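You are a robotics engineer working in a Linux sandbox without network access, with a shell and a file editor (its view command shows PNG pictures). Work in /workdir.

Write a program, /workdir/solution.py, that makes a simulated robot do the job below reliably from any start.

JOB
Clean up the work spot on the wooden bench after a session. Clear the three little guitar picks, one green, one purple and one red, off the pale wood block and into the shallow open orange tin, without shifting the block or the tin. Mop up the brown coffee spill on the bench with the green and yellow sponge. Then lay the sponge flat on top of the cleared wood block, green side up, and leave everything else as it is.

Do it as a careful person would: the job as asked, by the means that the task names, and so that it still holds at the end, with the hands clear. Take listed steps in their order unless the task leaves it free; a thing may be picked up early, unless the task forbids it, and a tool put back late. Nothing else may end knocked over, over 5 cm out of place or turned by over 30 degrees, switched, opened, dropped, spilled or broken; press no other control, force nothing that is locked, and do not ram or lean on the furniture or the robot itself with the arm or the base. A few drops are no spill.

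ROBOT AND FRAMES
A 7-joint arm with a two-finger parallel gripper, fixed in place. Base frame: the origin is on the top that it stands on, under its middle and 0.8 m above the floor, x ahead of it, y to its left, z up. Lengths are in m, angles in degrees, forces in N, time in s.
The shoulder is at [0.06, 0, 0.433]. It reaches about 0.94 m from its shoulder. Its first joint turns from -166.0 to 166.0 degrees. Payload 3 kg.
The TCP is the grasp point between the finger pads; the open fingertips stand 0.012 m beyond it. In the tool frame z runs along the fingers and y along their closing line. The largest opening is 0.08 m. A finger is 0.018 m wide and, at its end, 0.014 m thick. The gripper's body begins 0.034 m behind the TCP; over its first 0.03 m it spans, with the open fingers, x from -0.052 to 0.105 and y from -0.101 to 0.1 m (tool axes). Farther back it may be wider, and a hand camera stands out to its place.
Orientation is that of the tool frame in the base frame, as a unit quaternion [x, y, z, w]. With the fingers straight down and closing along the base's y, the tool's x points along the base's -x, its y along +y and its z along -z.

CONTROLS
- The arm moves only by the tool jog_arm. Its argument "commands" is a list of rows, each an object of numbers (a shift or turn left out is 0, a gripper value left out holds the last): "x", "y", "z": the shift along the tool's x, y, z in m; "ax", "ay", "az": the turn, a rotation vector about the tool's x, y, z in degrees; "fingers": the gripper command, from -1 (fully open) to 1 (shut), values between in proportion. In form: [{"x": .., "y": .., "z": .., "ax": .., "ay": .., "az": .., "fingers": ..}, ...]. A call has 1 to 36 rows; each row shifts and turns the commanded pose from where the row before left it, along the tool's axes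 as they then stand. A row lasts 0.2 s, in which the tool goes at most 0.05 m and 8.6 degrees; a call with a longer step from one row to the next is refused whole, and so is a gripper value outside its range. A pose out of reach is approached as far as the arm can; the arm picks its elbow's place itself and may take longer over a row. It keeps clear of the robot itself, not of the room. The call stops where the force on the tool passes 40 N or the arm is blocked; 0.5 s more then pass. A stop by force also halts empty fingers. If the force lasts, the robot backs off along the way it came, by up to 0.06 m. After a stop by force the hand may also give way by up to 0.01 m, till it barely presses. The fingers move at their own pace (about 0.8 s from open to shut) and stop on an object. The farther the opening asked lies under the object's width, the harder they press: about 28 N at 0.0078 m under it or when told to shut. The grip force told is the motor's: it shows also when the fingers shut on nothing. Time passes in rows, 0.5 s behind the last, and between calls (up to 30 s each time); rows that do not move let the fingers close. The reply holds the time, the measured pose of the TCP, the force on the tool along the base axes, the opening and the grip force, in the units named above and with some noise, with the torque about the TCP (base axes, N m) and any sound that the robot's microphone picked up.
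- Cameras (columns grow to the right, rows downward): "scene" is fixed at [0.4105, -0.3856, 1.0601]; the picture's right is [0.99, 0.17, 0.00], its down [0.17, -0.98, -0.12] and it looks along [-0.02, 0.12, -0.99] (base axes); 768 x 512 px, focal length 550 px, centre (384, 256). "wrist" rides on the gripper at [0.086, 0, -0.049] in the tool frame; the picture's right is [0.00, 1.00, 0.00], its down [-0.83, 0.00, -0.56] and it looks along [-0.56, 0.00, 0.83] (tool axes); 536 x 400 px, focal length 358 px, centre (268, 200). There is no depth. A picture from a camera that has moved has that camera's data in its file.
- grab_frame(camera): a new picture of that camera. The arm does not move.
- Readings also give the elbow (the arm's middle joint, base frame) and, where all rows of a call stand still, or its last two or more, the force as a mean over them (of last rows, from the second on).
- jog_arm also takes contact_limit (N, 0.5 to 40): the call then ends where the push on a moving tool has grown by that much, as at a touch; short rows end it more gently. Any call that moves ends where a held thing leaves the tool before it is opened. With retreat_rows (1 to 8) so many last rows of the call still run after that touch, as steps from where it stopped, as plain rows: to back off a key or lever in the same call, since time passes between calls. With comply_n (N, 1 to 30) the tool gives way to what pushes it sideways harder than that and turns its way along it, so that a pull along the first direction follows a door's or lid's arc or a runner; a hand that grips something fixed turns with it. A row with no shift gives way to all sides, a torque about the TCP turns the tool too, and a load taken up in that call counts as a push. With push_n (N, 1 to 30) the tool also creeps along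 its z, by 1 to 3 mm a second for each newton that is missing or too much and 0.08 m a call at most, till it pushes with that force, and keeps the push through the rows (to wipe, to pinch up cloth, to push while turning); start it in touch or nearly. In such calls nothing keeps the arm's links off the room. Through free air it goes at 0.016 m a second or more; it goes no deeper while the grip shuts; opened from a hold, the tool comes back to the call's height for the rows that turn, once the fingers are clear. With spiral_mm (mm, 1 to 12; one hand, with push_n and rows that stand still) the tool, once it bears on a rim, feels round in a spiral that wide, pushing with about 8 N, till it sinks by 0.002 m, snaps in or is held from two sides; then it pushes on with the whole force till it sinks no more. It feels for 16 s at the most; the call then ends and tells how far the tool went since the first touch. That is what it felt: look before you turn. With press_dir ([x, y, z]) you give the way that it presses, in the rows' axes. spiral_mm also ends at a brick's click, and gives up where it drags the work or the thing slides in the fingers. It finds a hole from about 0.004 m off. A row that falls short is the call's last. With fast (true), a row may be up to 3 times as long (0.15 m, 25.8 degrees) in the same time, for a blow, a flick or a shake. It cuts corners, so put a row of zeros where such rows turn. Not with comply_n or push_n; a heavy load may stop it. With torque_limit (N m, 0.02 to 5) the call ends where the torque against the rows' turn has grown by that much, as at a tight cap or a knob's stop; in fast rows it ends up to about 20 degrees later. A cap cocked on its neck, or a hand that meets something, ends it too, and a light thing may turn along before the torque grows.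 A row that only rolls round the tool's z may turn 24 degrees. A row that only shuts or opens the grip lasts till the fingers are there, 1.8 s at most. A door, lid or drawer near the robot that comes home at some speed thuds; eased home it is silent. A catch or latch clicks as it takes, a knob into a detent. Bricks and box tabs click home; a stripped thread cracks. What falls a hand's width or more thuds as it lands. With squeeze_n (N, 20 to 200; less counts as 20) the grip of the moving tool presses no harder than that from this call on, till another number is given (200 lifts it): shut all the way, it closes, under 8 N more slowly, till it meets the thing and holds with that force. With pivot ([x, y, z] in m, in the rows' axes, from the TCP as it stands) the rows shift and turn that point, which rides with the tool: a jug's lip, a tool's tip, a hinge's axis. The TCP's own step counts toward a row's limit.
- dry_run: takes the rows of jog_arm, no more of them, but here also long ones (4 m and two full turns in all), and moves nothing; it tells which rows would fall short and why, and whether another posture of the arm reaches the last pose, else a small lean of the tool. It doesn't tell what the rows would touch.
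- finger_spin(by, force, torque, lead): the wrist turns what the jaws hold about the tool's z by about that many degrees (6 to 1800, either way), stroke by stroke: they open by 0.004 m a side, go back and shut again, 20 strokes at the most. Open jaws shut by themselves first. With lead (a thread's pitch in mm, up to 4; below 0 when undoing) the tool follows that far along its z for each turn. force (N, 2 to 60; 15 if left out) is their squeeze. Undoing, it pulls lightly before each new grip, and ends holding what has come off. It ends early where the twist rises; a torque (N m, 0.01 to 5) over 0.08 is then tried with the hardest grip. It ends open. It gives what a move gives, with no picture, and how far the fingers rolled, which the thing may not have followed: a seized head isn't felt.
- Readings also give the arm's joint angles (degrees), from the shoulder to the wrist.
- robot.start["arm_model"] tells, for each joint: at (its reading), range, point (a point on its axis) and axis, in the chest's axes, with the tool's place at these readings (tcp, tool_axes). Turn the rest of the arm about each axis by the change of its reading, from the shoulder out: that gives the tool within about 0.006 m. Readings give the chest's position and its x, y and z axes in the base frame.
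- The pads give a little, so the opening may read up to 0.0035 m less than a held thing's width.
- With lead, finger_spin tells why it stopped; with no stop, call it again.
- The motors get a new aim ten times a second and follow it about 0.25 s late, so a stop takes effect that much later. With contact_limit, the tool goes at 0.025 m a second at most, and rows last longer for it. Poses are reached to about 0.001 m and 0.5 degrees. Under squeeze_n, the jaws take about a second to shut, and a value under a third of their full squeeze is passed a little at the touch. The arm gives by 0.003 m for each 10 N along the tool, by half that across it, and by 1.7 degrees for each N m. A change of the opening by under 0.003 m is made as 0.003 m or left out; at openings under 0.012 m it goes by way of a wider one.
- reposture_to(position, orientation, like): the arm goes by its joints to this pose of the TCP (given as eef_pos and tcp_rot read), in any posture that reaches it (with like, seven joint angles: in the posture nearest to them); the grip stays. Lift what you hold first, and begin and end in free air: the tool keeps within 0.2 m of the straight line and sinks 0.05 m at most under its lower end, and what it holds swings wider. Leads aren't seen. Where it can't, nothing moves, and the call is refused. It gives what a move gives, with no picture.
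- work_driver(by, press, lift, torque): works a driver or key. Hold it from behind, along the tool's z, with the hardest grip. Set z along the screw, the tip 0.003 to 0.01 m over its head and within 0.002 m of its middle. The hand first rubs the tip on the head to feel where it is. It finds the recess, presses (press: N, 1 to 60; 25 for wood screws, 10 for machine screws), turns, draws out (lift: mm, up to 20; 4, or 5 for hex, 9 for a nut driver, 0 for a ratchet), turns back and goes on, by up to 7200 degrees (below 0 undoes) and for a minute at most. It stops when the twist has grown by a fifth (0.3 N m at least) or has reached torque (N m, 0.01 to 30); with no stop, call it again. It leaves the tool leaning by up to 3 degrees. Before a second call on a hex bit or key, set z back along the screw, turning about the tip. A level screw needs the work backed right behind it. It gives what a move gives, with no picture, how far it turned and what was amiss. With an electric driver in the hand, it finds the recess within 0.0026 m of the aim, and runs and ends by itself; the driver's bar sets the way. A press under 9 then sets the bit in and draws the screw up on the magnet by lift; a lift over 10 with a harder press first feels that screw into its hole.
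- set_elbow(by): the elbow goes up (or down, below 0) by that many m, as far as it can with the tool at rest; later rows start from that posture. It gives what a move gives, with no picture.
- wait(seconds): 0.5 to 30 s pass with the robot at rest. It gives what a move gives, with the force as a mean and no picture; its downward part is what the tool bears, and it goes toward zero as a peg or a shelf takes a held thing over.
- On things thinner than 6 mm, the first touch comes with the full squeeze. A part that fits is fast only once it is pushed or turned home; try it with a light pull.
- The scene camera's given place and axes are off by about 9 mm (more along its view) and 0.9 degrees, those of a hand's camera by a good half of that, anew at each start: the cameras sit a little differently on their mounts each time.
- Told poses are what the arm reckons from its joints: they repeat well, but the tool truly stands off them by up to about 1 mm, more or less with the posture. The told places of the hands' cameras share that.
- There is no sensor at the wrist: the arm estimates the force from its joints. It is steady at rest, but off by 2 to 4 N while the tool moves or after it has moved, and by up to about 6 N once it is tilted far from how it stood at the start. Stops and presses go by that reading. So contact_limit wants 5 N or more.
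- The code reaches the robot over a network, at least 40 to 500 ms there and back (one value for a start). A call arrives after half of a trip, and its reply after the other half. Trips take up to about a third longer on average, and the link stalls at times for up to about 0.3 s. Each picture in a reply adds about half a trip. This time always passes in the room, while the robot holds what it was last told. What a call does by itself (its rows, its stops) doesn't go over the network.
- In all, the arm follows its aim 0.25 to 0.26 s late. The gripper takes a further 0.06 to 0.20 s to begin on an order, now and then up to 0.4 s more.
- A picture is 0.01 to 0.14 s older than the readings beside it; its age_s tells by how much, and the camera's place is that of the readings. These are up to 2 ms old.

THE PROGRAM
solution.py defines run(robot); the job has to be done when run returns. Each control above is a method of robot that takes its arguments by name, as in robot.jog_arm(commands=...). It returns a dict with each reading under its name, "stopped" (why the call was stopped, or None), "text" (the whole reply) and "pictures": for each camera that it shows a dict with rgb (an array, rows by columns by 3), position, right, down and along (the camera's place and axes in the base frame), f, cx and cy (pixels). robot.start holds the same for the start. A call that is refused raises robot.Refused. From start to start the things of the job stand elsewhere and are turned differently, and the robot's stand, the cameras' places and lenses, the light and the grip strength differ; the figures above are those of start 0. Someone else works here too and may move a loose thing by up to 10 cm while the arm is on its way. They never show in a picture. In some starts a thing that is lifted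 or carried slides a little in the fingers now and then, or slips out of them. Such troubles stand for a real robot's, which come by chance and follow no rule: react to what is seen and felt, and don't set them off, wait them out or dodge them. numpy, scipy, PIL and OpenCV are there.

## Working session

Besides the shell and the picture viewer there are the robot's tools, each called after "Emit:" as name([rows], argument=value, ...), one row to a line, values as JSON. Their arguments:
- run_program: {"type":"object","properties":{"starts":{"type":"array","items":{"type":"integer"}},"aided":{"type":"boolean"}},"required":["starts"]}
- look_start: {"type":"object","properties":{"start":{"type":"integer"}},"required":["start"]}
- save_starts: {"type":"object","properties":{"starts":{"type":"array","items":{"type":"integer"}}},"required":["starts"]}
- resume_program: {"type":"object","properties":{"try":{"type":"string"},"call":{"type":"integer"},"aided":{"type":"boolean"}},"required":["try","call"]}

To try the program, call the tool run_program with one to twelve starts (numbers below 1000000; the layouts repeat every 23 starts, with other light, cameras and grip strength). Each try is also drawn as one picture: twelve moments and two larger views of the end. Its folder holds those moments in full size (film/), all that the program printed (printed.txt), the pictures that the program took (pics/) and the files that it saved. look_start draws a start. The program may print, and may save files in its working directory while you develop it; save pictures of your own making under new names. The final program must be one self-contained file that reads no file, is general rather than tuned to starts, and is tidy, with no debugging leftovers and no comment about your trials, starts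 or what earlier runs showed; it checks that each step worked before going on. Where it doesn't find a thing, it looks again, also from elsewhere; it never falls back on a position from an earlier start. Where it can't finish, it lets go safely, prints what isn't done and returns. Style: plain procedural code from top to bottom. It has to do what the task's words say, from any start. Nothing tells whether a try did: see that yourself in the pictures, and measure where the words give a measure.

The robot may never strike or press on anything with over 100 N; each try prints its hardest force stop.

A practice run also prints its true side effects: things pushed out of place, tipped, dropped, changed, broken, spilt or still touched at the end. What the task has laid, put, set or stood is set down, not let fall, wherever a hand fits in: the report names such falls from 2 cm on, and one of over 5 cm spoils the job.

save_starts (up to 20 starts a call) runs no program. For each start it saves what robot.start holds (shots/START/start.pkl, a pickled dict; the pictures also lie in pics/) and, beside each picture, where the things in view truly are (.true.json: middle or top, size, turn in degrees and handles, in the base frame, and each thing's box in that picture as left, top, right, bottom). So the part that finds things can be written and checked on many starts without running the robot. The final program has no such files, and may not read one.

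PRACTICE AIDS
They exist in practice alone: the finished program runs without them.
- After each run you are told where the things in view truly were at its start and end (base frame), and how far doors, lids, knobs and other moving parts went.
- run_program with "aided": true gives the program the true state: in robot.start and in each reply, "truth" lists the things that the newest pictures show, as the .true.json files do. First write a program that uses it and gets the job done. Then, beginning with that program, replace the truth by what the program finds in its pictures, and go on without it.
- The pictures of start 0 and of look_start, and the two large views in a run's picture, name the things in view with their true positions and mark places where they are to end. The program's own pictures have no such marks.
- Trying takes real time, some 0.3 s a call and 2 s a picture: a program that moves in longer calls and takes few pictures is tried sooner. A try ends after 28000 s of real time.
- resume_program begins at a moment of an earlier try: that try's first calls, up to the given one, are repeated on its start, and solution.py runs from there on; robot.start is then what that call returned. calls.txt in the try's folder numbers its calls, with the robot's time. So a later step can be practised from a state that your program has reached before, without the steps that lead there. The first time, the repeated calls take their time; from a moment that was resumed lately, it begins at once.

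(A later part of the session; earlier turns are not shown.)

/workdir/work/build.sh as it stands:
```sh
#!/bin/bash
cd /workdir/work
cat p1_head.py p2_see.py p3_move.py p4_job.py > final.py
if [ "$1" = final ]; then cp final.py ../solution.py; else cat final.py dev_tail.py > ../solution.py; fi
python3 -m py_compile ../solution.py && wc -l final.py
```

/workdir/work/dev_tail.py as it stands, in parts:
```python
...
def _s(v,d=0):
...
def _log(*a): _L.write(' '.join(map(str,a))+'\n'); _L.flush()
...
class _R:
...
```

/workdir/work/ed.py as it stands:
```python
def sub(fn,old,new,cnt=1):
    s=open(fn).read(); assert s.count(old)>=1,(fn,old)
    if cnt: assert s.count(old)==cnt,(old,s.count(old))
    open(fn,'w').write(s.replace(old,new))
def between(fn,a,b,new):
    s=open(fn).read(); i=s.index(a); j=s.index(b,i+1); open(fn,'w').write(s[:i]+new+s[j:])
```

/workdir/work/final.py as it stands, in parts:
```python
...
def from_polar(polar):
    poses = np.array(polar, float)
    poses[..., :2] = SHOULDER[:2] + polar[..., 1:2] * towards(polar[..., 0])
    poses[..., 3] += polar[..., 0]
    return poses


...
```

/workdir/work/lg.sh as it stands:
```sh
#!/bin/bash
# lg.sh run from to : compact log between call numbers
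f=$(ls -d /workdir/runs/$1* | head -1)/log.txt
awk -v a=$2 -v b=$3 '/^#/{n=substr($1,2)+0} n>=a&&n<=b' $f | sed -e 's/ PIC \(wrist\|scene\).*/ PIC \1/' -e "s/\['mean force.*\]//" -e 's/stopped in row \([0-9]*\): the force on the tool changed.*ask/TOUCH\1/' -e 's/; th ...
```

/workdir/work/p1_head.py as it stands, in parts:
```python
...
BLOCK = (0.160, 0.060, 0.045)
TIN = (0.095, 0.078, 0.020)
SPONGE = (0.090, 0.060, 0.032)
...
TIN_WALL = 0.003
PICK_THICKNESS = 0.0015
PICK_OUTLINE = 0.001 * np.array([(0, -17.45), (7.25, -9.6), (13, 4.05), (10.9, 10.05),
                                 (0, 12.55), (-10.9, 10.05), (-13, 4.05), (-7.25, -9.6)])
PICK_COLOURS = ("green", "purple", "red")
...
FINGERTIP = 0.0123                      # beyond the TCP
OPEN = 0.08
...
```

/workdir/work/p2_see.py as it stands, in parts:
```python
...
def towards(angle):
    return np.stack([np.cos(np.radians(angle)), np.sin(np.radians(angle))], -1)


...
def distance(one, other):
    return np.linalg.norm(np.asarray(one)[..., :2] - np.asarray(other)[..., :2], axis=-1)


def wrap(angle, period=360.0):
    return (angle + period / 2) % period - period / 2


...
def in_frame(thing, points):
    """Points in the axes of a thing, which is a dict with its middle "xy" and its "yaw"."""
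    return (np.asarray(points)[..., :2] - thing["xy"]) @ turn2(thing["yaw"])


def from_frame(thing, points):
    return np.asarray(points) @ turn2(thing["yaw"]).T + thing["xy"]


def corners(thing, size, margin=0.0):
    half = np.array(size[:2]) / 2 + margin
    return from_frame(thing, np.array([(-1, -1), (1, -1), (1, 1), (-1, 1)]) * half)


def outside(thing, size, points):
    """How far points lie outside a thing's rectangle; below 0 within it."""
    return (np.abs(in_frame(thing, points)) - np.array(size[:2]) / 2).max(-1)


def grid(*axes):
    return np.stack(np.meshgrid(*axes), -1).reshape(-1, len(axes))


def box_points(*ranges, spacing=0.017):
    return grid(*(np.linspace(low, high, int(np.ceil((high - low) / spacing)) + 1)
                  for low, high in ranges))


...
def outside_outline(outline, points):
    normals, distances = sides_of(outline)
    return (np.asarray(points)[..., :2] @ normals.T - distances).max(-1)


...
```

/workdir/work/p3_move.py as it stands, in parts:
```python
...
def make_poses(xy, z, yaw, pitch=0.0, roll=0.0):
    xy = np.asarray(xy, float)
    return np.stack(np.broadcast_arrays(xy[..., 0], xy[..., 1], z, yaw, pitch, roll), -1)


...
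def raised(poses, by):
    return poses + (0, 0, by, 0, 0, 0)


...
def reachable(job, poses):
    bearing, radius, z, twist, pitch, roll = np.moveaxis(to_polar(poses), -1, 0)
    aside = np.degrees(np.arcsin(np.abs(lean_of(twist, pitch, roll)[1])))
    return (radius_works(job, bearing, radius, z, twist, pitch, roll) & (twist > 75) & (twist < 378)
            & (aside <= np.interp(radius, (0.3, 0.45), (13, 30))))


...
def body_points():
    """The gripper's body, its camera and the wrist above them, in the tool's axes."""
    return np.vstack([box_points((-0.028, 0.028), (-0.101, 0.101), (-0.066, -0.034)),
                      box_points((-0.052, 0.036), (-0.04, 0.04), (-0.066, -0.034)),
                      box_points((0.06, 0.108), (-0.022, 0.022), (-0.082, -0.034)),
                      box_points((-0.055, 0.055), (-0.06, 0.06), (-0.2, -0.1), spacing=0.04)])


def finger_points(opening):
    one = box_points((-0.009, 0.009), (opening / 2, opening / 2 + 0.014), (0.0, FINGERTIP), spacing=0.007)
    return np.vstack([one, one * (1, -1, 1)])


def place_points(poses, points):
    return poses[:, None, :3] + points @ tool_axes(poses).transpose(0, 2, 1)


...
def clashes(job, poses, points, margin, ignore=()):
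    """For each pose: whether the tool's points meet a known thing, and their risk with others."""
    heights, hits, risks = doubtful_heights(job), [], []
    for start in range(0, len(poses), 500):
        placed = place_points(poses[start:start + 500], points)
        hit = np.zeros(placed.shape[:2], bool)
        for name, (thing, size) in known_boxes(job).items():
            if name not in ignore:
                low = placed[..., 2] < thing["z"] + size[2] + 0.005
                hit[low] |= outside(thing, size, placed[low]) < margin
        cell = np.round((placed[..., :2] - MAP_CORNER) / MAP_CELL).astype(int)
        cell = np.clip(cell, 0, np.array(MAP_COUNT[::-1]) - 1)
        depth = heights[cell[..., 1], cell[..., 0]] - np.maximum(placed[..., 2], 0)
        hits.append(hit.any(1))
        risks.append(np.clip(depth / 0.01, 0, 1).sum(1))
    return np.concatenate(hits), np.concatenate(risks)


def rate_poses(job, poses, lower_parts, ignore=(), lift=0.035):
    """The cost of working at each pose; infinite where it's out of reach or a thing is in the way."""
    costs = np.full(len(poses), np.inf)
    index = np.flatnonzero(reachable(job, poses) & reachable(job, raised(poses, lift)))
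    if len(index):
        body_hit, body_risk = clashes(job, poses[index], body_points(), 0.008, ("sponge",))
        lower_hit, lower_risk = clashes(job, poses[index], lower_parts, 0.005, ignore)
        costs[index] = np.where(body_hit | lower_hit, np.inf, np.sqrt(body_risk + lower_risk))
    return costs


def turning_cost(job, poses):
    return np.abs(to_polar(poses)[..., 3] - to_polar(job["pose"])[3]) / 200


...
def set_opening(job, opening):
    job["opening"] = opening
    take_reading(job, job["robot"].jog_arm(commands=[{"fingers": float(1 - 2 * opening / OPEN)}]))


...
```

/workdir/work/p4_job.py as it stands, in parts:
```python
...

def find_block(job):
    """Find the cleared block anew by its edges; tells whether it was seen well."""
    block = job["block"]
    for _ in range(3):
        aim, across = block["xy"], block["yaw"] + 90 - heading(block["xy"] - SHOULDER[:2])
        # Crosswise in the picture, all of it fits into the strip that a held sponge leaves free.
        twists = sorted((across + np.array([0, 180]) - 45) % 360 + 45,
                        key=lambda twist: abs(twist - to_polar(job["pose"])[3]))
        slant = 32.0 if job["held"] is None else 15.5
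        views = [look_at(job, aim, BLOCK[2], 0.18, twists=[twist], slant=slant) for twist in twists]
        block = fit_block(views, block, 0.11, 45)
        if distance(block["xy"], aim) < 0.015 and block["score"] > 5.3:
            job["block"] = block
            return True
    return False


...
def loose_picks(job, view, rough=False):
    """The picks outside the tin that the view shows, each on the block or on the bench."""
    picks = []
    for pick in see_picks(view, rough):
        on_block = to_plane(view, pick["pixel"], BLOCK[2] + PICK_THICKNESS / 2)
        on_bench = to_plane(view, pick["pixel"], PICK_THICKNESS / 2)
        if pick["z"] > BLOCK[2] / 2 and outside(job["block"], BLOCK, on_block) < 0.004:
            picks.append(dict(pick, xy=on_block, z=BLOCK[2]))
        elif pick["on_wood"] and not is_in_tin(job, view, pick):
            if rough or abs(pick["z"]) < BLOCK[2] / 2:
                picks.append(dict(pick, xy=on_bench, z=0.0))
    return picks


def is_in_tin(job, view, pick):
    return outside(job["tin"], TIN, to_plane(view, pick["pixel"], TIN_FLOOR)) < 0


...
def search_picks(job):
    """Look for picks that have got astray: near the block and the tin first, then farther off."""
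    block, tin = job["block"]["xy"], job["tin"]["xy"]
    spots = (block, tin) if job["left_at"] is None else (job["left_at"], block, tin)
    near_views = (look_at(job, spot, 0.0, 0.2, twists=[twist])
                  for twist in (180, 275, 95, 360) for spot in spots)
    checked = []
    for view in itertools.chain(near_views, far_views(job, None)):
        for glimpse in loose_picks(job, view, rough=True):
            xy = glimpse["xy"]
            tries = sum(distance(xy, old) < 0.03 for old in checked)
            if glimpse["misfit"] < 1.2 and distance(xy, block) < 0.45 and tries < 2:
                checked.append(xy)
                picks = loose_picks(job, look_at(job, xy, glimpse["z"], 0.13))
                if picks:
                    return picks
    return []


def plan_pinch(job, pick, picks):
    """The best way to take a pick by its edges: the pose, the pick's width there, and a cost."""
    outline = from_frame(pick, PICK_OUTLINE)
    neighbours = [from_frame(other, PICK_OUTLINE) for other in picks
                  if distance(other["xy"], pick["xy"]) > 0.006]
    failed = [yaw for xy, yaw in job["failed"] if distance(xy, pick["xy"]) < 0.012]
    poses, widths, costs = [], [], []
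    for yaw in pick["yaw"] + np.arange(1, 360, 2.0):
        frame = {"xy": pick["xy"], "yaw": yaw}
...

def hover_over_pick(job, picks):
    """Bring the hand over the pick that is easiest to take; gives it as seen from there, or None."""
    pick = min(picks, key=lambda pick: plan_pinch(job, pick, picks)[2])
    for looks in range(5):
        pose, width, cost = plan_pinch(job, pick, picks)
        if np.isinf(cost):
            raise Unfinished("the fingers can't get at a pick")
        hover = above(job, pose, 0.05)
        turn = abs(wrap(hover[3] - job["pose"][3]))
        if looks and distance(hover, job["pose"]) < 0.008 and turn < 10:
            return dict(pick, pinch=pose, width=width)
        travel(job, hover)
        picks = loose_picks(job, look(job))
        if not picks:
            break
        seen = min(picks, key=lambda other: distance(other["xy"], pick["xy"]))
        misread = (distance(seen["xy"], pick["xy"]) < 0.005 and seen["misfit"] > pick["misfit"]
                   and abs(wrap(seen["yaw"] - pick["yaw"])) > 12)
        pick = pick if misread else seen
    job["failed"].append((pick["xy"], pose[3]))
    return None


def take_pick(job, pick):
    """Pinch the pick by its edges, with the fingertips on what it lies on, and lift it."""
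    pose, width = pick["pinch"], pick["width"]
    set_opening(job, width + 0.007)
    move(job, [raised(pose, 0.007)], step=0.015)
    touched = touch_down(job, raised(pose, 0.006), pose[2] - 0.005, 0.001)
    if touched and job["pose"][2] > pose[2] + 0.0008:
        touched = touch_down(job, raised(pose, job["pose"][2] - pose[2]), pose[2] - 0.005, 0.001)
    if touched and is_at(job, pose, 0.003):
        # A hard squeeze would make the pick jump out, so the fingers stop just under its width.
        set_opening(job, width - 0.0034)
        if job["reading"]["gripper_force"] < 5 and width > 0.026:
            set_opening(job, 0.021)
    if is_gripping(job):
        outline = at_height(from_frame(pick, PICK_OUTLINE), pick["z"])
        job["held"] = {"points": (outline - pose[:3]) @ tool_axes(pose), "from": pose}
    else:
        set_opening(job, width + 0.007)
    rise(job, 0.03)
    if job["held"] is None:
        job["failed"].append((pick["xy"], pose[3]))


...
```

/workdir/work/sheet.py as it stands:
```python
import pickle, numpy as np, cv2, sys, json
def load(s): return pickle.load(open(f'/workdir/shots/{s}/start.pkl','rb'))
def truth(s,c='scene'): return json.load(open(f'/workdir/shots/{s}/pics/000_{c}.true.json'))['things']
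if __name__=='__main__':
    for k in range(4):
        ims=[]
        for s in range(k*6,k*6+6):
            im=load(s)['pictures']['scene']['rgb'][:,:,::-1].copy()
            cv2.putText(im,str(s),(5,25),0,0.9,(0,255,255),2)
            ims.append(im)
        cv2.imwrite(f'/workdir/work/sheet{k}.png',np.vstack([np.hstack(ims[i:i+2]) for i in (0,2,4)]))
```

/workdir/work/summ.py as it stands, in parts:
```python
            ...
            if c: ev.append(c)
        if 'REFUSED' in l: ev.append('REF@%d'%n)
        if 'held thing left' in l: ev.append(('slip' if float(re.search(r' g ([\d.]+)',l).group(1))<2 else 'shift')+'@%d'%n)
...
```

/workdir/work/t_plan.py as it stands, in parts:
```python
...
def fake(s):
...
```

```bash
cd /workdir/work; ./lg.sh 018_start65 66 82 230; grep -h -A0 "jog_ 1  t" ../runs/01[5-8]*/log.txt | python3 -c "
import sys,re
r=[]
for l in sys.stdin:
    op=float(re.search(r' op ([\d.]+)',l).group(1)); g=float(re.search(r' g ([\d.]+)',l).group(1)); z=float(re.search(r'\[[^\]]*, ([-\d.]+)\]',l).group(1))
    if op<.031 and .05<z<.06: r.append((g,op*1000,z*1000))
r.sort(); print(len(r)); print(' '.join('%.0f/%.1f/%.1f'%x for x in r))
"
```

```text
#66 repo 0  t80.4 [0.4395,0.1324,0.165] y-41 p0 F [-0.5,2.1,-2.0] op 0.08 g 0.0 q [23,12,-3,155,2,14,-121]   
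#67 repo 0  t82.0 [0.429,0.1368,0.1645] y-72 p0 F [-1.5,3.4,-0.1] op 0.08 g 0.0 q [22,11,-1,156,0,13,-88]   
#68 2  t83.0 [0.4298,0.1377,0.1076] y-72 p-0 F [0.7,2.0,-1.9] op 0.08 g 0.0 q [20,23,0,154,2,3,-89]   
#69 PIC wrist
  = loose_picks  -> [{yaw:172.8,z:0.045,mf:0.09921,colour:red,on_wood:True,xy:[0.4611,0.1154]},{yaw:-0.1845,z:0.045,mf:0.1147,colour:purple,on_wood:True,xy:[0.4303,0.1312]}]
  = pinch purple [[0.4298,0.1367,0.0573,288.8155,0.0,0.0],0.02458,0.2935] skew 19
  = hover_over_pick  -> {yaw:-0.1845,z:0.045,mf:0.1147,colour:purple,on_wood:True,xy:[0.4303,0.1312],pinch:[0.4298,0.1367,0.0573,288.8155,0.0,0.0],width:0.02458}
>> take_pick
#70 1  t84.7 [0.4295,0.1376,0.1077] y-72 p-0 F [0.8,2.1,-1.9] op 0.0317 g 0.0 q [20,23,0,154,1,3,-89]   
#71 3  t85.9 [0.4297,0.1367,0.0643] y-71 p0 F [0.4,2.3,-0.3] op 0.0317 g 0.1 q [20,32,0,150,0,-2,-89]   
#72 13  cont t88.6 [0.4298,0.1371,0.057] y-71 p0 F [0.8,0.0,-0.8] op 0.0317 g 0.0 q [20,33,0,149,0,-3,-89] TOUCH11  
#73 1  t89.5 [0.4299,0.1372,0.0571] y-71 p-0 F [0.0,2.2,0.1] op 0.0236 g 14.0 q [20,33,0,149,0,-2,-89] stopped in row 1: the force on the tool passed its limit at 40 N (the   
#74 2  t90.4 [0.4293,0.137,0.0871] y-71 p-0 F [-0.9,4.0,-0.5] op 0.0236 g 14.4 q [20,27,0,152,0,1,-88]   
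  = take_pick  -> None
>> put_pick
#75 2  t91.5 [0.4291,0.1371,0.1304] y-71 p-0 F [2.0,1.9,-0.9] op 0.0236 g 14.5 q [20,18,0,155,0,8,-88]   
#76 repo 0  t92.7 [0.3331,0.1187,0.1299] y-61 p0 F [-0.2,3.0,-0.3] op 0.0236 g 14.0 q [24,12,-2,171,-6,-3,-91]   
#77 PIC wrist
  = see_tin  -> {xy:[0.2812,0.125],yaw:85.49,z:0,cut:True,mf:1.366}
#78 1  t93.8 [0.3407,0.1227,0.1506] y-61 p0 F [1.3,0.2,-2.5] op 0.0236 g 14.9 q [24,7,0,171,-2,3,-94]   
#79 repo 0  t95.3 [0.3383,0.1274,0.1503] y-31 p-0 F [0.5,1.5,-0.9] op 0.0236 g 14.5 q [24,7,0,171,0,2,-125]   
#80 repo 0  t96.8 [0.336,0.1325,0.1499] y-1 p-0 F [-1.1,0.7,-2.3] op 0.0236 g 14.8 q [25,7,1,171,1,2,-155]   
#81 PIC wrist
  = see_tin  -> {xy:[0.2818,0.1245],yaw:83.26,z:0,cut:True,mf:1.732}
#82 2  t98.1 [0.3443,0.1368,0.1908] y-1 p-0 F [-0.8,0.2,-1.9] op 0.0236 g 14.4 q [24,-4,2,171,1,13,-155]   Traceback (most recent call last):
  File "<string>", line 5, in <module>
    op=float(re.search(r' op ([\d.]+)',l).group(1)); g=float(re.search(r' g ([\d.]+)',l).group(1)); z=float(re.search(r'\[[^\]]*, ([-\d.]+)\]',l).group(1))
             ^^^^^^^^^^^^^^^^^^^^^^^^^^^^^^^^^^
AttributeError: 'NoneType' object has no attribute 'group'
```

```bash
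cd /workdir/work; cat > pinches.py <<'E'
import sys,re,glob
r=[]
for d in sorted(sum((glob.glob('../runs/%s*'%a) for a in sys.argv[1:]),[])):
    L=open(d+'/log.txt').read().split('\n')
    for i,l in enumerate(L):
        if l.startswith('>> take_pick'):
            pin=[x for x in L[:i] if '= pinch' in x][-1]; w=float(re.search(r'\],([\d.]+),',pin).group(1)); sk=int(pin.split()[-1])
            J=[]
            for x in L[i+1:]:
                if not x.startswith('#'): break
                J.append(x)
            f=lambda x,k: float(re.search(r' %s ([-\d.]+)'%k,x).group(1))
            z=lambda x: float(re.search(r'\[[^\]]*, ([-\d.]+)\]',x).group(1))
            c=[x for x in J[1:] if ' jog_ 1 ' in x and z(x)<.06]
            if c: r.append((f(c[0],'g'),'g%.0f>%.0f op%.1f w%.1f sk%d z%.1f%s'%(f(c[0],'g'),f(J[-1],'g'),f(c[0],'op')*1000,w*1000,sk,z(c[0])*1000,' FAIL '+d[8:] if f(J[-1],'g')<2 else '')))
r.sort(); print(len(r)); print('; '.join(x[1] for x in r))
E
python3 pinches.py 015 016 017 018
```

```text
73
g0>0 op20.8 w24.4 sk23 z59.2 FAIL 017_start52; g7>7 op23.8 w25.1 sk27 z57.4; g7>0 op23.8 w25.1 sk27 z57.3 FAIL 018_start60; g7>7 op23.8 w24.4 sk23 z57.3; g7>7 op23.8 w24.6 sk19 z57.3; g8>7 op23.5 w24.4 sk23 z57.5; g8>9 op23.8 w24.4 sk23 z56.9; g8>8 op23.8 w24.4 sk23 z57.0; g8>8 op23.7 w24.4 sk23 z57.6; g8>9 op23.7 w24.4 sk23 z57.0; g8>8 op23.7 w24.4 sk23 z57.4; g8>9 op23.7 w24.4 sk23 z57.1; g8>8 op23.7 w24.4 sk23 z56.8; g8>8 op29.0 w30.0 sk89 z57.3; g9>8 op23.7 w24.4 sk23 z57.5; g9>9 op23.5 w24.4 sk23 z57.6; g9>8 op23.8 w24.4 sk23 z57.1; g9>9 op23.6 w24.4 sk23 z57.7; g9>9 op23.6 w24.4 sk23 z57.7; g9>9 op23.6 w24.4 sk23 z57.5; g9>9 op23.6 w24.4 sk23 z57.6; g9>9 op23.8 w24.4 sk23 z57.4; g9>9 op23.8 w24.4 sk23 z57.6; g10>10 op23.8 w24.4 sk23 z58.4; g10>10 op23.5 w24.4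 sk23 z57.6; g10>10 op23.7 w24.4 sk23 z57.8; g10>11 op23.5 w24.4 sk23 z57.2; g10>11 op23.5 w24.4 sk23 z57.2; g10>10 op23.5 w24.4 sk23 z57.2; g10>10 op23.5 w24.4 sk23 z57.4; g10>10 op23.5 w24.4 sk23 z58.0; g10>10 op23.5 w24.4 sk23 z58.8; g11>10 op23.5 w24.4 sk23 z57.5; g11>11 op23.5 w24.4 sk23 z57.7; g11>11 op23.5 w24.4 sk23 z58.0; g11>11 op23.7 w24.4 sk23 z57.6; g11>12 op23.5 w24.4 sk23 z57.4; g11>11 op23.5 w24.4 sk23 z58.6; g11>11 op23.4 w24.4 sk23 z57.7; g11>11 op23.4 w24.4 sk23 z57.4; g12>12 op23.5 w24.4 sk23 z57.0; g12>12 op23.5 w24.4 sk23 z57.2; g12>12 op23.5 w24.5 sk21 z57.7; g12>12 op23.6 w24.4 sk23 z57.3; g12>12 op23.7 w24.4 sk23 z57.0; g12>12 op23.5 w24.4 sk23 z56.9; g12>12 op29.6 w30.0 sk89 z57.4; g12>12 op23.4 w24.4 sk23 z57.2; g12>12 op23.6 w24.4 sk23 z57.1; g12>12 op23.6 w24.4 sk23 z57.6; g12>13 op23.6 w24.4 sk23 z57.3; g12>13 op23.5 w24.6 sk19 z57.6; g13>13 op23.6 w24.4 sk23 z57.4; g13>13 op23.7 w24.4 sk23 z57.3; g13>12 op23.7 w24.4 sk23 z57.4; g13>13 op23.5 w24.4 sk23 z57.3; g13>13 op23.7 w24.4 sk23 z57.6; g13>12 op23.5 w24.4 sk23 z57.7; g13>13 op23.7 w24.4 sk23 z57.2; g13>13 op23.5 w24.4 sk23 z57.3; g13>13 op23.7 w24.4 sk23 z57.5; g13>12 op23.7 w24.4 sk23 z57.5; g14>14 op23.6 w24.6 sk19 z57.1; g15>15 op23.4 w24.4 sk23 z57.2; g15>16 op23.4 w24.4 sk23 z57.4; g16>15 op23.4 w24.4 sk23 z57.6; g16>16 op23.4 w24.4 sk23 z57.1; g16>16 op23.5 w24.6 sk19 z57.6; g16>15 op23.4 w24.4 sk23 z57.6; g16>16 op23.4 w24.4 sk23 z57.3; g16>16 op23.4 w24.4 sk23 z57.1; g19>19 op23.2 w24.4 sk23 z57.5; g19>19 op23.2 w24.4 sk23 z57.3
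```

```bash
cd /workdir/work; cat > moves.py <<'E'
import sys,re,glob,ast,numpy as np
for d in sorted(sum((glob.glob('../runs/%s*'%a) for a in sys.argv[1:]),[])):
    try: L=open(d+'/log.txt').read().split('\n')
    except Exception: continue
    last={}; acted=False; out=[]
    for l in L:
        if re.search(r' op 0.0[0-6]',l): acted=True
        if ' PIC ' in l and '[(' in l:
            T=ast.literal_eval(l[l.index('['):]); cur={}
            for name,c,yaw in T: cur.setdefault(name,[]).append(c)
            for k,v in cur.items():
                if k in last and not last[k][1] and not acted:
                    for c in v:
                        dd=min(np.linalg.norm(np.subtract(c,o)) for o in last[k][0])
                        if dd>.005 and len(v)<=len(last[k][0]) and (k!='guitar' or len(last[k][0])==3): out.append('%s %.0fmm %s'%(k,dd*1000,l.split()[0]))
            for k in last:
                if acted: last[k][1]=True
            for k,v in cur.items(): last[k]=[v,False]
            acted=False
            prev=[x for x in L[:L.index(l)] if ' op ' in x]
            if prev and re.search(r' op 0.0[0-6]',prev[-1]): acted=True
    if out: print(d[8:],out)
E
python3 moves.py 00 01
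```

```text
(no output)
```

```bash
cd /workdir/work; cat ed.py; cp p1_head.py p2_see.py p3_move.py p4_job.py old/; python3 - <<'E'
from ed import *
import inspect; print(inspect.signature(sub), inspect.signature(between))
E
```

```text
def sub(fn,old,new,cnt=1):
    s=open(fn).read(); assert s.count(old)>=1,(fn,old)
    if cnt: assert s.count(old)==cnt,(old,s.count(old))
    open(fn,'w').write(s.replace(old,new))
def between(fn,a,b,new):
    s=open(fn).read(); i=s.index(a); j=s.index(b,i+1); open(fn,'w').write(s[:i]+new+s[j:])
(fn, old, new, cnt=1) (fn, a, b, new)
```

```bash
cd /workdir/work; python3 - <<'E'
from ed import *
sub('p3_move.py','''def place_points(poses, points):''','''def finger_roots(opening):
    one = box_points((-0.0105, 0.0105), (opening / 2, opening / 2 + 0.024), (-0.03, -0.03),
                     spacing=0.008)
    return np.vstack([one, one * (1, -1, 1)])


def place_points(poses, points):''')
sub('p3_move.py','''low = placed[..., 2] < thing["z"] + size[2] + 0.005''','''low = placed[..., 2] < thing["z"] + size[2] + margin * 0.6''')
between('p3_move.py','def rate_poses','def turning_cost','''def rate_poses(job, poses, lower_parts, ignore=(), lift=0.035, margin=0.005):
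    """The cost of working at each pose; infinite if it's out of reach or a thing is in the way."""
    costs = np.full(len(poses), np.inf)
    index = np.flatnonzero(reachable(job, poses) & reachable(job, raised(poses, lift)))
    if len(index):
        body_hit, body_risk = clashes(job, poses[index], body_points(), 1.6 * margin, ("sponge",))
        lower_hit, lower_risk = clashes(job, poses[index], lower_parts, margin, ignore)
        costs[index] = np.where(body_hit | lower_hit, np.inf, np.sqrt(body_risk + lower_risk))
    return costs


''')
between('p4_job.py','def plan_pinch','def hover_over_pick','''def pinch_across(pick, yaw, offset):
    """The pose with this yaw at which the fingers would meet the pick, and its width there."""
    frame = {"xy": pick["xy"], "yaw": yaw}
    along, across = in_frame(frame, from_frame(pick, PICK_OUTLINE)).T
    touching = (across < across.min() + 0.0006, across > across.max() - 0.0006)
    middle = (np.mean([along[side].mean() for side in touching]) + offset,
              (across.min() + across.max()) / 2)
    return make_poses(from_frame(frame, middle), pick["z"] + FINGERTIP, yaw), np.ptp(across)


def rate_pinches(job, poses, on_bench):
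    fingers = np.vstack([finger_points(0.032), finger_roots(0.032)])
    if not on_bench:
        return rate_poses(job, poses, fingers, ("block",), lift=0.006) / 2
    # With the fingertips on the bench, the gripper's body only just clears the block.
    roomy, tight = (rate_poses(job, poses, fingers, lift=0.006, margin=margin) / 2
                    for margin in (0.005, 0.001))
    hidden = outside(job["block"], BLOCK, poses[:, :2] + 0.04 * towards(poses[:, 3])) < 0.01
    return np.minimum(roomy, tight + 2) + 6 * hidden


def plan_pinch(job, pick, picks):
    """The best way to take a pick by its edges: the pose, the pick's width there, and a cost."""
    on_bench = pick["z"] == 0
    neighbours = [from_frame(other, PICK_OUTLINE) for other in picks
                  if distance(other["xy"], pick["xy"]) > 0.006 and other["z"] == pick["z"]]
    if on_bench:
        neighbours += [corners(job["block"], BLOCK, 0.002), corners(job["tin"], TIN, 0.002)]
    failed = [yaw for xy, yaw in job["failed"] if distance(xy, pick["xy"]) < 0.012]
    options = []
    for yaw, offset in grid(pick["yaw"] + np.arange(1, 360, 2.0),
                            (0.0, -0.004, 0.004) if on_bench else (0.0,)):
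        pose, width = pinch_across(pick, yaw, offset)
        tips = place_points(pose[None], finger_points(width + 0.007))[0]
        room = min((outside_outline(other, tips).min() for other in neighbours), default=1.0)
        # Parallel to one of its long flanks a pick sits firmest.
        skew = abs(wrap(yaw + 90 - pick["yaw"], 180))
        cost = np.interp(skew, (0, 23, 34, 60, 72, 90), (1.0, 0, 2.5, 4, 2.5, 2))
        cost += np.interp(room, (-0.01, 0, 0.002, 0.005), (30, 8, 2, 0)) + abs(offset) / 0.002
        cost += sum(1.5 * (abs(wrap(yaw - old, period)) < 12)
                    for old in failed for period in (180, 360))
        if not on_bench:
            overhang = outside(job["block"], BLOCK, tips).reshape(2, -1).min(1).max()
            cost += np.interp(overhang, (-0.005, 0.002), (0, 1.5))
        options.append((pose, width, cost))
    poses, widths, costs = map(np.array, zip(*options))
    costs += turning_cost(job, poses) + pick["misfit"] + rate_pinches(job, poses, on_bench)
    best = np.argmin(costs)
    return poses[best], widths[best], costs[best]


''')
sub('p4_job.py','''        set_opening(job, width - 0.0034)
        if job["reading"]["gripper_force"] < 5 and width > 0.026:
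            set_opening(job, 0.021)
''','''        set_opening(job, (width if width > 0.026 else PICK_NARROWEST) - 0.0034)
        if job["reading"]["gripper_force"] < 5 and width > 0.026:
            set_opening(job, PICK_NARROWEST - 0.0034)
''')
sub('p1_head.py','''PICK_THICKNESS = 0.0015
''','''PICK_THICKNESS = 0.0015
PICK_NARROWEST = 0.0244                 # across one of its long flanks
''')
sub('p4_job.py','''        elif pick["on_wood"] and not is_in_tin(job, view, pick):
            if rough or abs(pick["z"]) < BLOCK[2] / 2:
                picks.append(dict(pick, xy=on_bench, z=0.0))
    return picks
''','''        elif (pick["on_wood"] or is_in_spill(job, on_bench)) and not is_in_tin(job, view, pick):
            if rough or abs(pick["z"]) < BLOCK[2] / 2:
                picks.append(dict(pick, xy=on_bench, z=0.0))
    return picks


def is_in_spill(job, xy):
    return job["spill"] is not None and distance(xy, job["spill"]["xy"]) < job["spill"]["length"]
''')
sub('p4_job.py','''    block, tin = job["block"]["xy"], job["tin"]["xy"]
    spots =''','''    find_block(job)
    block, tin = job["block"]["xy"], job["tin"]["xy"]
    spots =''')
E
./build.sh; sed -n 1,40p t_plan2.py
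```

```text
1514 final.py
from t_plan import *
for s in map(int,sys.argv[1:]) if sys.argv[1:] else range(23):
    job,picks=fake(s); job['delivered']=[]; job['left_at']=None; t0=time.time(); job['pose']=from_polar(np.array([0,.4,.2,200,0.,0]))
    o='%2d '%s+' '.join('%.1f'%plan_pinch(job,p,picks)[2] for p in picks)
    if job['tin']:
      for sh in (.003,-.003):
        job['held']={'points':at_height(PICK_OUTLINE@turn2(67).T+(sh,0),FINGERTIP)}; job['opening']=.021
        try: o+=' | rel '+P(plan_release(job))
        except Unfinished as e: o+=' | '+str(e)
        job['held']=None
    t1=time.time()
    spill=job['spill']; stain=box_points(*zip(spill["outline"].min(0), spill["outline"].max(0)), spacing=0.004); stain = stain[outside_outline(spill["outline"], stain) < 0.002]
    W={p:plan_wipe(job,stain,p) for p in SPONGE_PITCHES}
    o+=' | wipe '+' '.join('%.1f'%w[1] for w in W.values())+' lay '+''.join('y' if np.isfinite(plan_grasp(job,on_block(job),{p:0})[1]) else 'n' for p in SPONGE_PITCHES)
    c={p:w[1]+abs(p)/12 for p,w in W.items()}; c={p:x for p,x in c.items() if x<min(c.values())+3}
    g=plan_grasp(job,job['sponge'],c); t2=time.time()
    if np.isfinite(g[1]): o+=' | grasp '+P(g[0])+' %.1f'%g[1]
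    elif job['tin']:
        try: d=plan_shift(job,c); o+=' | SHIFT '+P(d[0])+' off %.3f skew %.0f'%(distance(d[0],job['sponge']['xy']),wrap(d[0][3]-job['sponge']['yaw'],180))+' -> '+P(d[1])
        except Unfinished as e: o+=' | '+str(e)+' r%.3f'%distance(job['sponge']['xy'],SHOULDER)
    print(o,'%.0f+%.0f+%.0fs'%(t1-t0,t2-t1,time.time()-t2),flush=True)
```

```bash
cd /workdir/work; cat t_plan.py | head -30; cat > t_bench.py <<'E'
from t_plan import *
rng=np.random.default_rng(0)
from multiprocessing import Pool
def f(s):
    rng=np.random.default_rng(s)
    job,picks=fake(s); job['delivered']=[]; job['left_at']=None; job['pose']=from_polar(np.array([0,.4,.2,200,0.,0])); o=[]
    if not job['tin']: return ''
    while len(o)<8:
        xy=job['block']['xy']+rng.uniform(-.13,.13,2); p={'xy':xy,'yaw':rng.uniform(0,360),'z':0.0,'misfit':.1}
        ol=from_frame(p,PICK_OUTLINE); d=[outside(job[k],S,ol).min() for k,S in(('block',BLOCK),('tin',TIN),('sponge',SPONGE))]
        if not 0<min(d)<.025: continue
        r=plan_pinch(job,p,[p]); o.append('%s%.0f:%.0f/sk%.0f'%('bts'[np.argmin(d)],min(d)*1000,r[2],abs(wrap(r[0][3]+90-p['yaw'],180))))
    return '%2d '%s+' '.join(o)
for x in Pool(4).map(f,range(23)): print(x)
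E
OMP_NUM_THREADS=1 python3 t_bench.py; python3 t_plan2.py 0 5 8 22
```

```text
import sys,time
exec(open('final.py').read())
from sheet import load,truth
def fake(s):
    st=load(s); T=truth(s)+truth(s,'wrist')+(truth(s+23) if s+23<40 else [])
    g=lambda n:[t for t in T if t['name']==n]
    job={"robot":None,"opening":OPEN,"held":None,"calibrated":True,"mount":np.zeros(6),"scene_shift":np.zeros(3),"heights":np.full(MAP_COUNT[0]*MAP_COUNT[1],MAP_LEVELS[-1]),"block":None,"tin":None,"sponge":None,"spill":None,"in_tin":0,"delivered":0,"failed":[],"along_bench":None}
    take_reading(job,st)
    b=g('wood block')[0]; job['block']={'xy':np.array(b['centre'][:2]),'yaw':b['yaw'],'z':0.}
    job["along_bench"]=b["yaw"]
    if g('orange pick tin'): t=g('orange pick tin')[0]; job['tin']={'xy':np.array(t['centre'][:2]),'yaw':t['yaw']+90,'z':0.}
    t=g('sponge')[0]; C=np.array(t['corners'])[:,:2]; job['sponge']={'xy':np.array(t['centre'][:2]),'yaw':heading(max([C[1]-C[0],C[2]-C[1]],key=np.linalg.norm)),'z':0.}
    picks=[{'xy':np.array(x['centre'][:2])+turn2(x['yaw'])@[0,0.00245],'yaw':x['yaw'],'z':BLOCK[2],'misfit':.2,'colour':str(i)} for i,x in enumerate(g('guitar pick')[:3])]
    for k in (s,s+23):
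        if k>=40: continue
        job['scene_shift']=np.zeros(3); v=scene_view(job,load(k)['pictures']['scene'],load(k))
        o=see_tin(v); n='tin'
        if o is None or job['tin'] is None: o=see_sponge(v); n='sponge'
        job['scene_shift']=at_height(job[n]['xy']-o['xy'],0); v=scene_view(job,load(k)['pictures']['scene'],load(k)); note_free_space(job,v)
        job['spill']=job['spill'] or see_spill(v)
    return job,picks
def P(p): q=to_polar(p); return 'r%.3f z%.3f tw%.0f p%.0f r%.0f'%tuple(q[1:])
if __name__=='__main__':
  for s in map(int,sys.argv[1:]) if sys.argv[1:] else range(23):
    job,picks=fake(s); t0=time.time(); job['pose']=from_polar(np.array([0,.4,.2,200,0.]))
    o='%2d '%s+' '.join('%.1f'%plan_pinch(job,p,picks)[2] for p in picks)
    if job['tin']:
        job['held']={'name':'pick','points':at_height(PICK_OUTLINE,FINGERTIP)}; job['opening']=.021
        try: o+=' | rel '+P(plan_release(job,[]))
        except Unfinished as e: o+=' | '+str(e)
 0 b17:4/sk27 t3:5/sk87 b6:5/sk73 t6:2/sk19 b2:7/sk27 b23:3/sk23 b24:5/sk21 t18:4/sk19
 1 b23:2/sk23 b19:4/sk89 b19:2/sk19 b18:3/sk27 b11:4/sk25 b11:4/sk19 b22:2/sk23 b0:14/sk21
 2 b8:5/sk79 b14:2/sk23 b0:5/sk27 b4:6/sk29 b11:4/sk89 b24:2/sk23 b11:2/sk23 b24:2/sk23
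 3 b15:2/sk23 b9:3/sk27 b15:4/sk19 b13:2/sk23 b1:7/sk1 b25:5/sk19 b20:3/sk19 b15:7/sk81
 4 b23:7/sk79 b17:2/sk23 b20:2/sk23 b17:7/sk19 b3:11/sk9 b8:5/sk85 b2:6/sk19 b16:8/sk23
 5 b18:5/sk21 b24:12/sk23 b7:7/sk73 s13:6/sk21 b5:13/sk63 b7:13/sk63 b19:11/sk19 b17:4/sk9
 6 b4:14/sk65 b2:3/sk19 b9:7/sk81 b4:5/sk35 b20:2/sk23 b21:2/sk23 b3:3/sk25 t23:3/sk23
 7 t1:2/sk23 b7:3/sk23 b9:5/sk87 t5:4/sk57 b16:5/sk79 b23:2/sk23 b9:9/sk73 b16:2/sk23
 8 b24:4/sk89 b19:2/sk23 b12:2/sk23 b5:5/sk81 b7:5/sk21 b7:5/sk87 s20:0/sk23 t15:3/sk19
 9 b12:3/sk23 b11:6/sk29 b7:6/sk75 b19:5/sk89 b3:5/sk75 b25:3/sk23 b12:2/sk23 b22:2/sk23
10 b19:inf/sk89 b5:4/sk21 b4:6/sk23 b17:inf/sk89 b20:5/sk21 b16:inf/sk89 b4:5/sk85 b23:5/sk83
11 t0:8/sk41 b4:5/sk73 b19:7/sk83 b0:14/sk39 t23:2/sk23 b3:4/sk31 b18:inf/sk89 b1:7/sk83
12 b9:3/sk23 b7:3/sk25 b21:7/sk85 b19:5/sk31 b12:3/sk23 b22:5/sk19 b22:3/sk23 b17:2/sk23
13 b15:2/sk23 b3:6/sk27 b21:5/sk41 b5:5/sk21 b7:4/sk89 b11:2/sk19 b19:3/sk25 b7:6/sk81
14 b2:5/sk85 b14:3/sk23 b18:3/sk21 b17:5/sk77 b7:7/sk79 t2:5/sk39 t16:0/sk23 b1:2/sk19
15 b24:3/sk21 b9:3/sk23 b14:6/sk79 b22:3/sk27 s2:0/sk23 b2:7/sk27 b0:8/sk67 b10:2/sk23
16 b18:5/sk23 b8:4/sk89 b16:2/sk23 b18:5/sk69 t5:3/sk11 b7:5/sk33 b3:4/sk21 b20:4/sk89
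17 s20:inf/sk89 b15:3/sk23 b8:14/sk83 b20:2/sk23 b13:5/sk23 b2:9/sk19 b11:7/sk23 b5:19/sk67
18 b13:5/sk83 b8:7/sk19 b5:3/sk23 b0:inf/sk89 b24:2/sk23 b22:4/sk29 b23:5/sk19 b21:3/sk5
19 t17:2/sk23 b24:4/sk23 b6:5/sk19 b23:5/sk23 b4:2/sk23 b2:3/sk19 b9:7/sk29 t7:2/sk23

21 b13:4/sk19 b24:3/sk21 b20:5/sk23 b4:3/sk27 b13:4/sk87 b20:4/sk89 b2:6/sk73 t11:7/sk23
22 t6:2/sk23 b1:6/sk75 t23:0/sk23 b24:3/sk21 b5:6/sk69 b8:2/sk23 b6:6/sk67 b16:2/sk19
 0 0.3 0.4 0.4 | rel r0.315 z0.018 tw176 p0 r0 | rel r0.287 z0.018 tw175 p0 r0 | wipe 0.0 0.0 0.0 0.1 lay yyyy | SHIFT r0.795 z0.026 tw260 p0 r-8 off 0.024 skew 0 -> r0.746 z0.026 tw259 p0 r-8 1+4+1s
 5 7.2 7.1 2.2 | rel r0.239 z0.022 tw313 p-12 r0 | rel r0.239 z0.021 tw313 p-12 r0 | wipe 0.2 1.2 0.8 0.1 lay yyyy | grasp r0.526 z0.024 tw280 p0 r0 0.6 1+3+0s
 8 0.4 0.4 0.2 | rel r0.522 z0.018 tw248 p0 r0 | rel r0.510 z0.018 tw252 p0 r0 | wipe 0.3 0.3 0.5 0.5 lay yyyy | grasp r0.487 z0.024 tw274 p0 r0 0.6 1+2+0s
22 2.5 2.9 1.2 | rel r0.568 z0.018 tw225 p0 r0 | rel r0.548 z0.018 tw227 p0 r0 | wipe 0.0 0.0 0.0 0.0 lay yyyy | SHIFT r0.842 z0.028 tw323 p35 r-14 off 0.024 skew 0 -> r0.725 z0.028 tw325 p35 r-14 1+3+1s
```

```bash
cd /workdir/work; cat > inject.py <<'E'


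# ---- dev only: drops and wrong beliefs, to exercise the recovery
_rng=np.random.default_rng(); _S={'held':None,'left':None,'pick':0,'sponge':0}
_get=_R.__getattr__
def _ga(s,n):
    g=_get(s,n)
    def h(**k):
        job=_JOB.get('job')
        if job and n!='grab_frame' and job['held'] is not None:
            kind='sponge' if len(job['held']['points'])>20 else 'pick'
            if job['held'] is not _S['held']:
                _S['held']=job['held']; _S['left']=int(_rng.integers(*WHEN[kind])) if _S[kind]<DROPS[kind] else None
            if _S['left'] is not None:
                _S['left']-=1
                if _S['left']<=0 and job['pose'][2]>.04:
                    _S['left']=None; _S[kind]+=1; _log('INJECT drop',kind,_s(job['pose']))
                    f=lambda o:[{'fingers':float(1-2*o/OPEN)}]
                    s._r.jog_arm(commands=f(min(OPEN,job['opening']+(.012 if kind=='pick' else .04)))); s._r.jog_arm(commands=f(job['opening']))
        return g(**k)
    return h
_R.__getattr__=_ga
def _fool(name,what,nth=1):
    f=globals()[name]; c=[0]
    def g(job,*a,**k):
        c[0]+=1
        if c[0]==nth and job[what] is not None:
            d=towards(_rng.uniform(0,360))*_rng.uniform(.05,.1); job[what]=dict(job[what],xy=job[what]['xy']+d,yaw=job[what]['yaw']+_rng.uniform(-20,20)); _log('INJECT fool',what,_s(d))
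        return f(job,*a,**k)
    globals()[name]=g
E
cat > build.sh <<'E'
#!/bin/bash
# build.sh [final | "python lines for injection"]
cd /workdir/work
cat p1_head.py p2_see.py p3_move.py p4_job.py > final.py
if [ "$1" = final ]; then cp final.py ../solution.py; else cat final.py dev_tail.py > ../solution.py
  if [ -n "$1" ]; then cat inject.py >> ../solution.py; echo "$1" >> ../solution.py; fi; fi
python3 -m py_compile ../solution.py && wc -l final.py
E
python3 - <<'E'
from ed import *
sub('summ.py',"        if 'REFUSED' in l:","        if l.startswith('INJECT'): ev.append('!%s-%s@%d'%(*l.split()[1:3],n))\n        if 'REFUSED' in l:")
E
./build.sh "DROPS=dict(pick=2,sponge=1); WHEN=dict(pick=(3,5),sponge=(3,35))"
```

```text
1514 final.py
```

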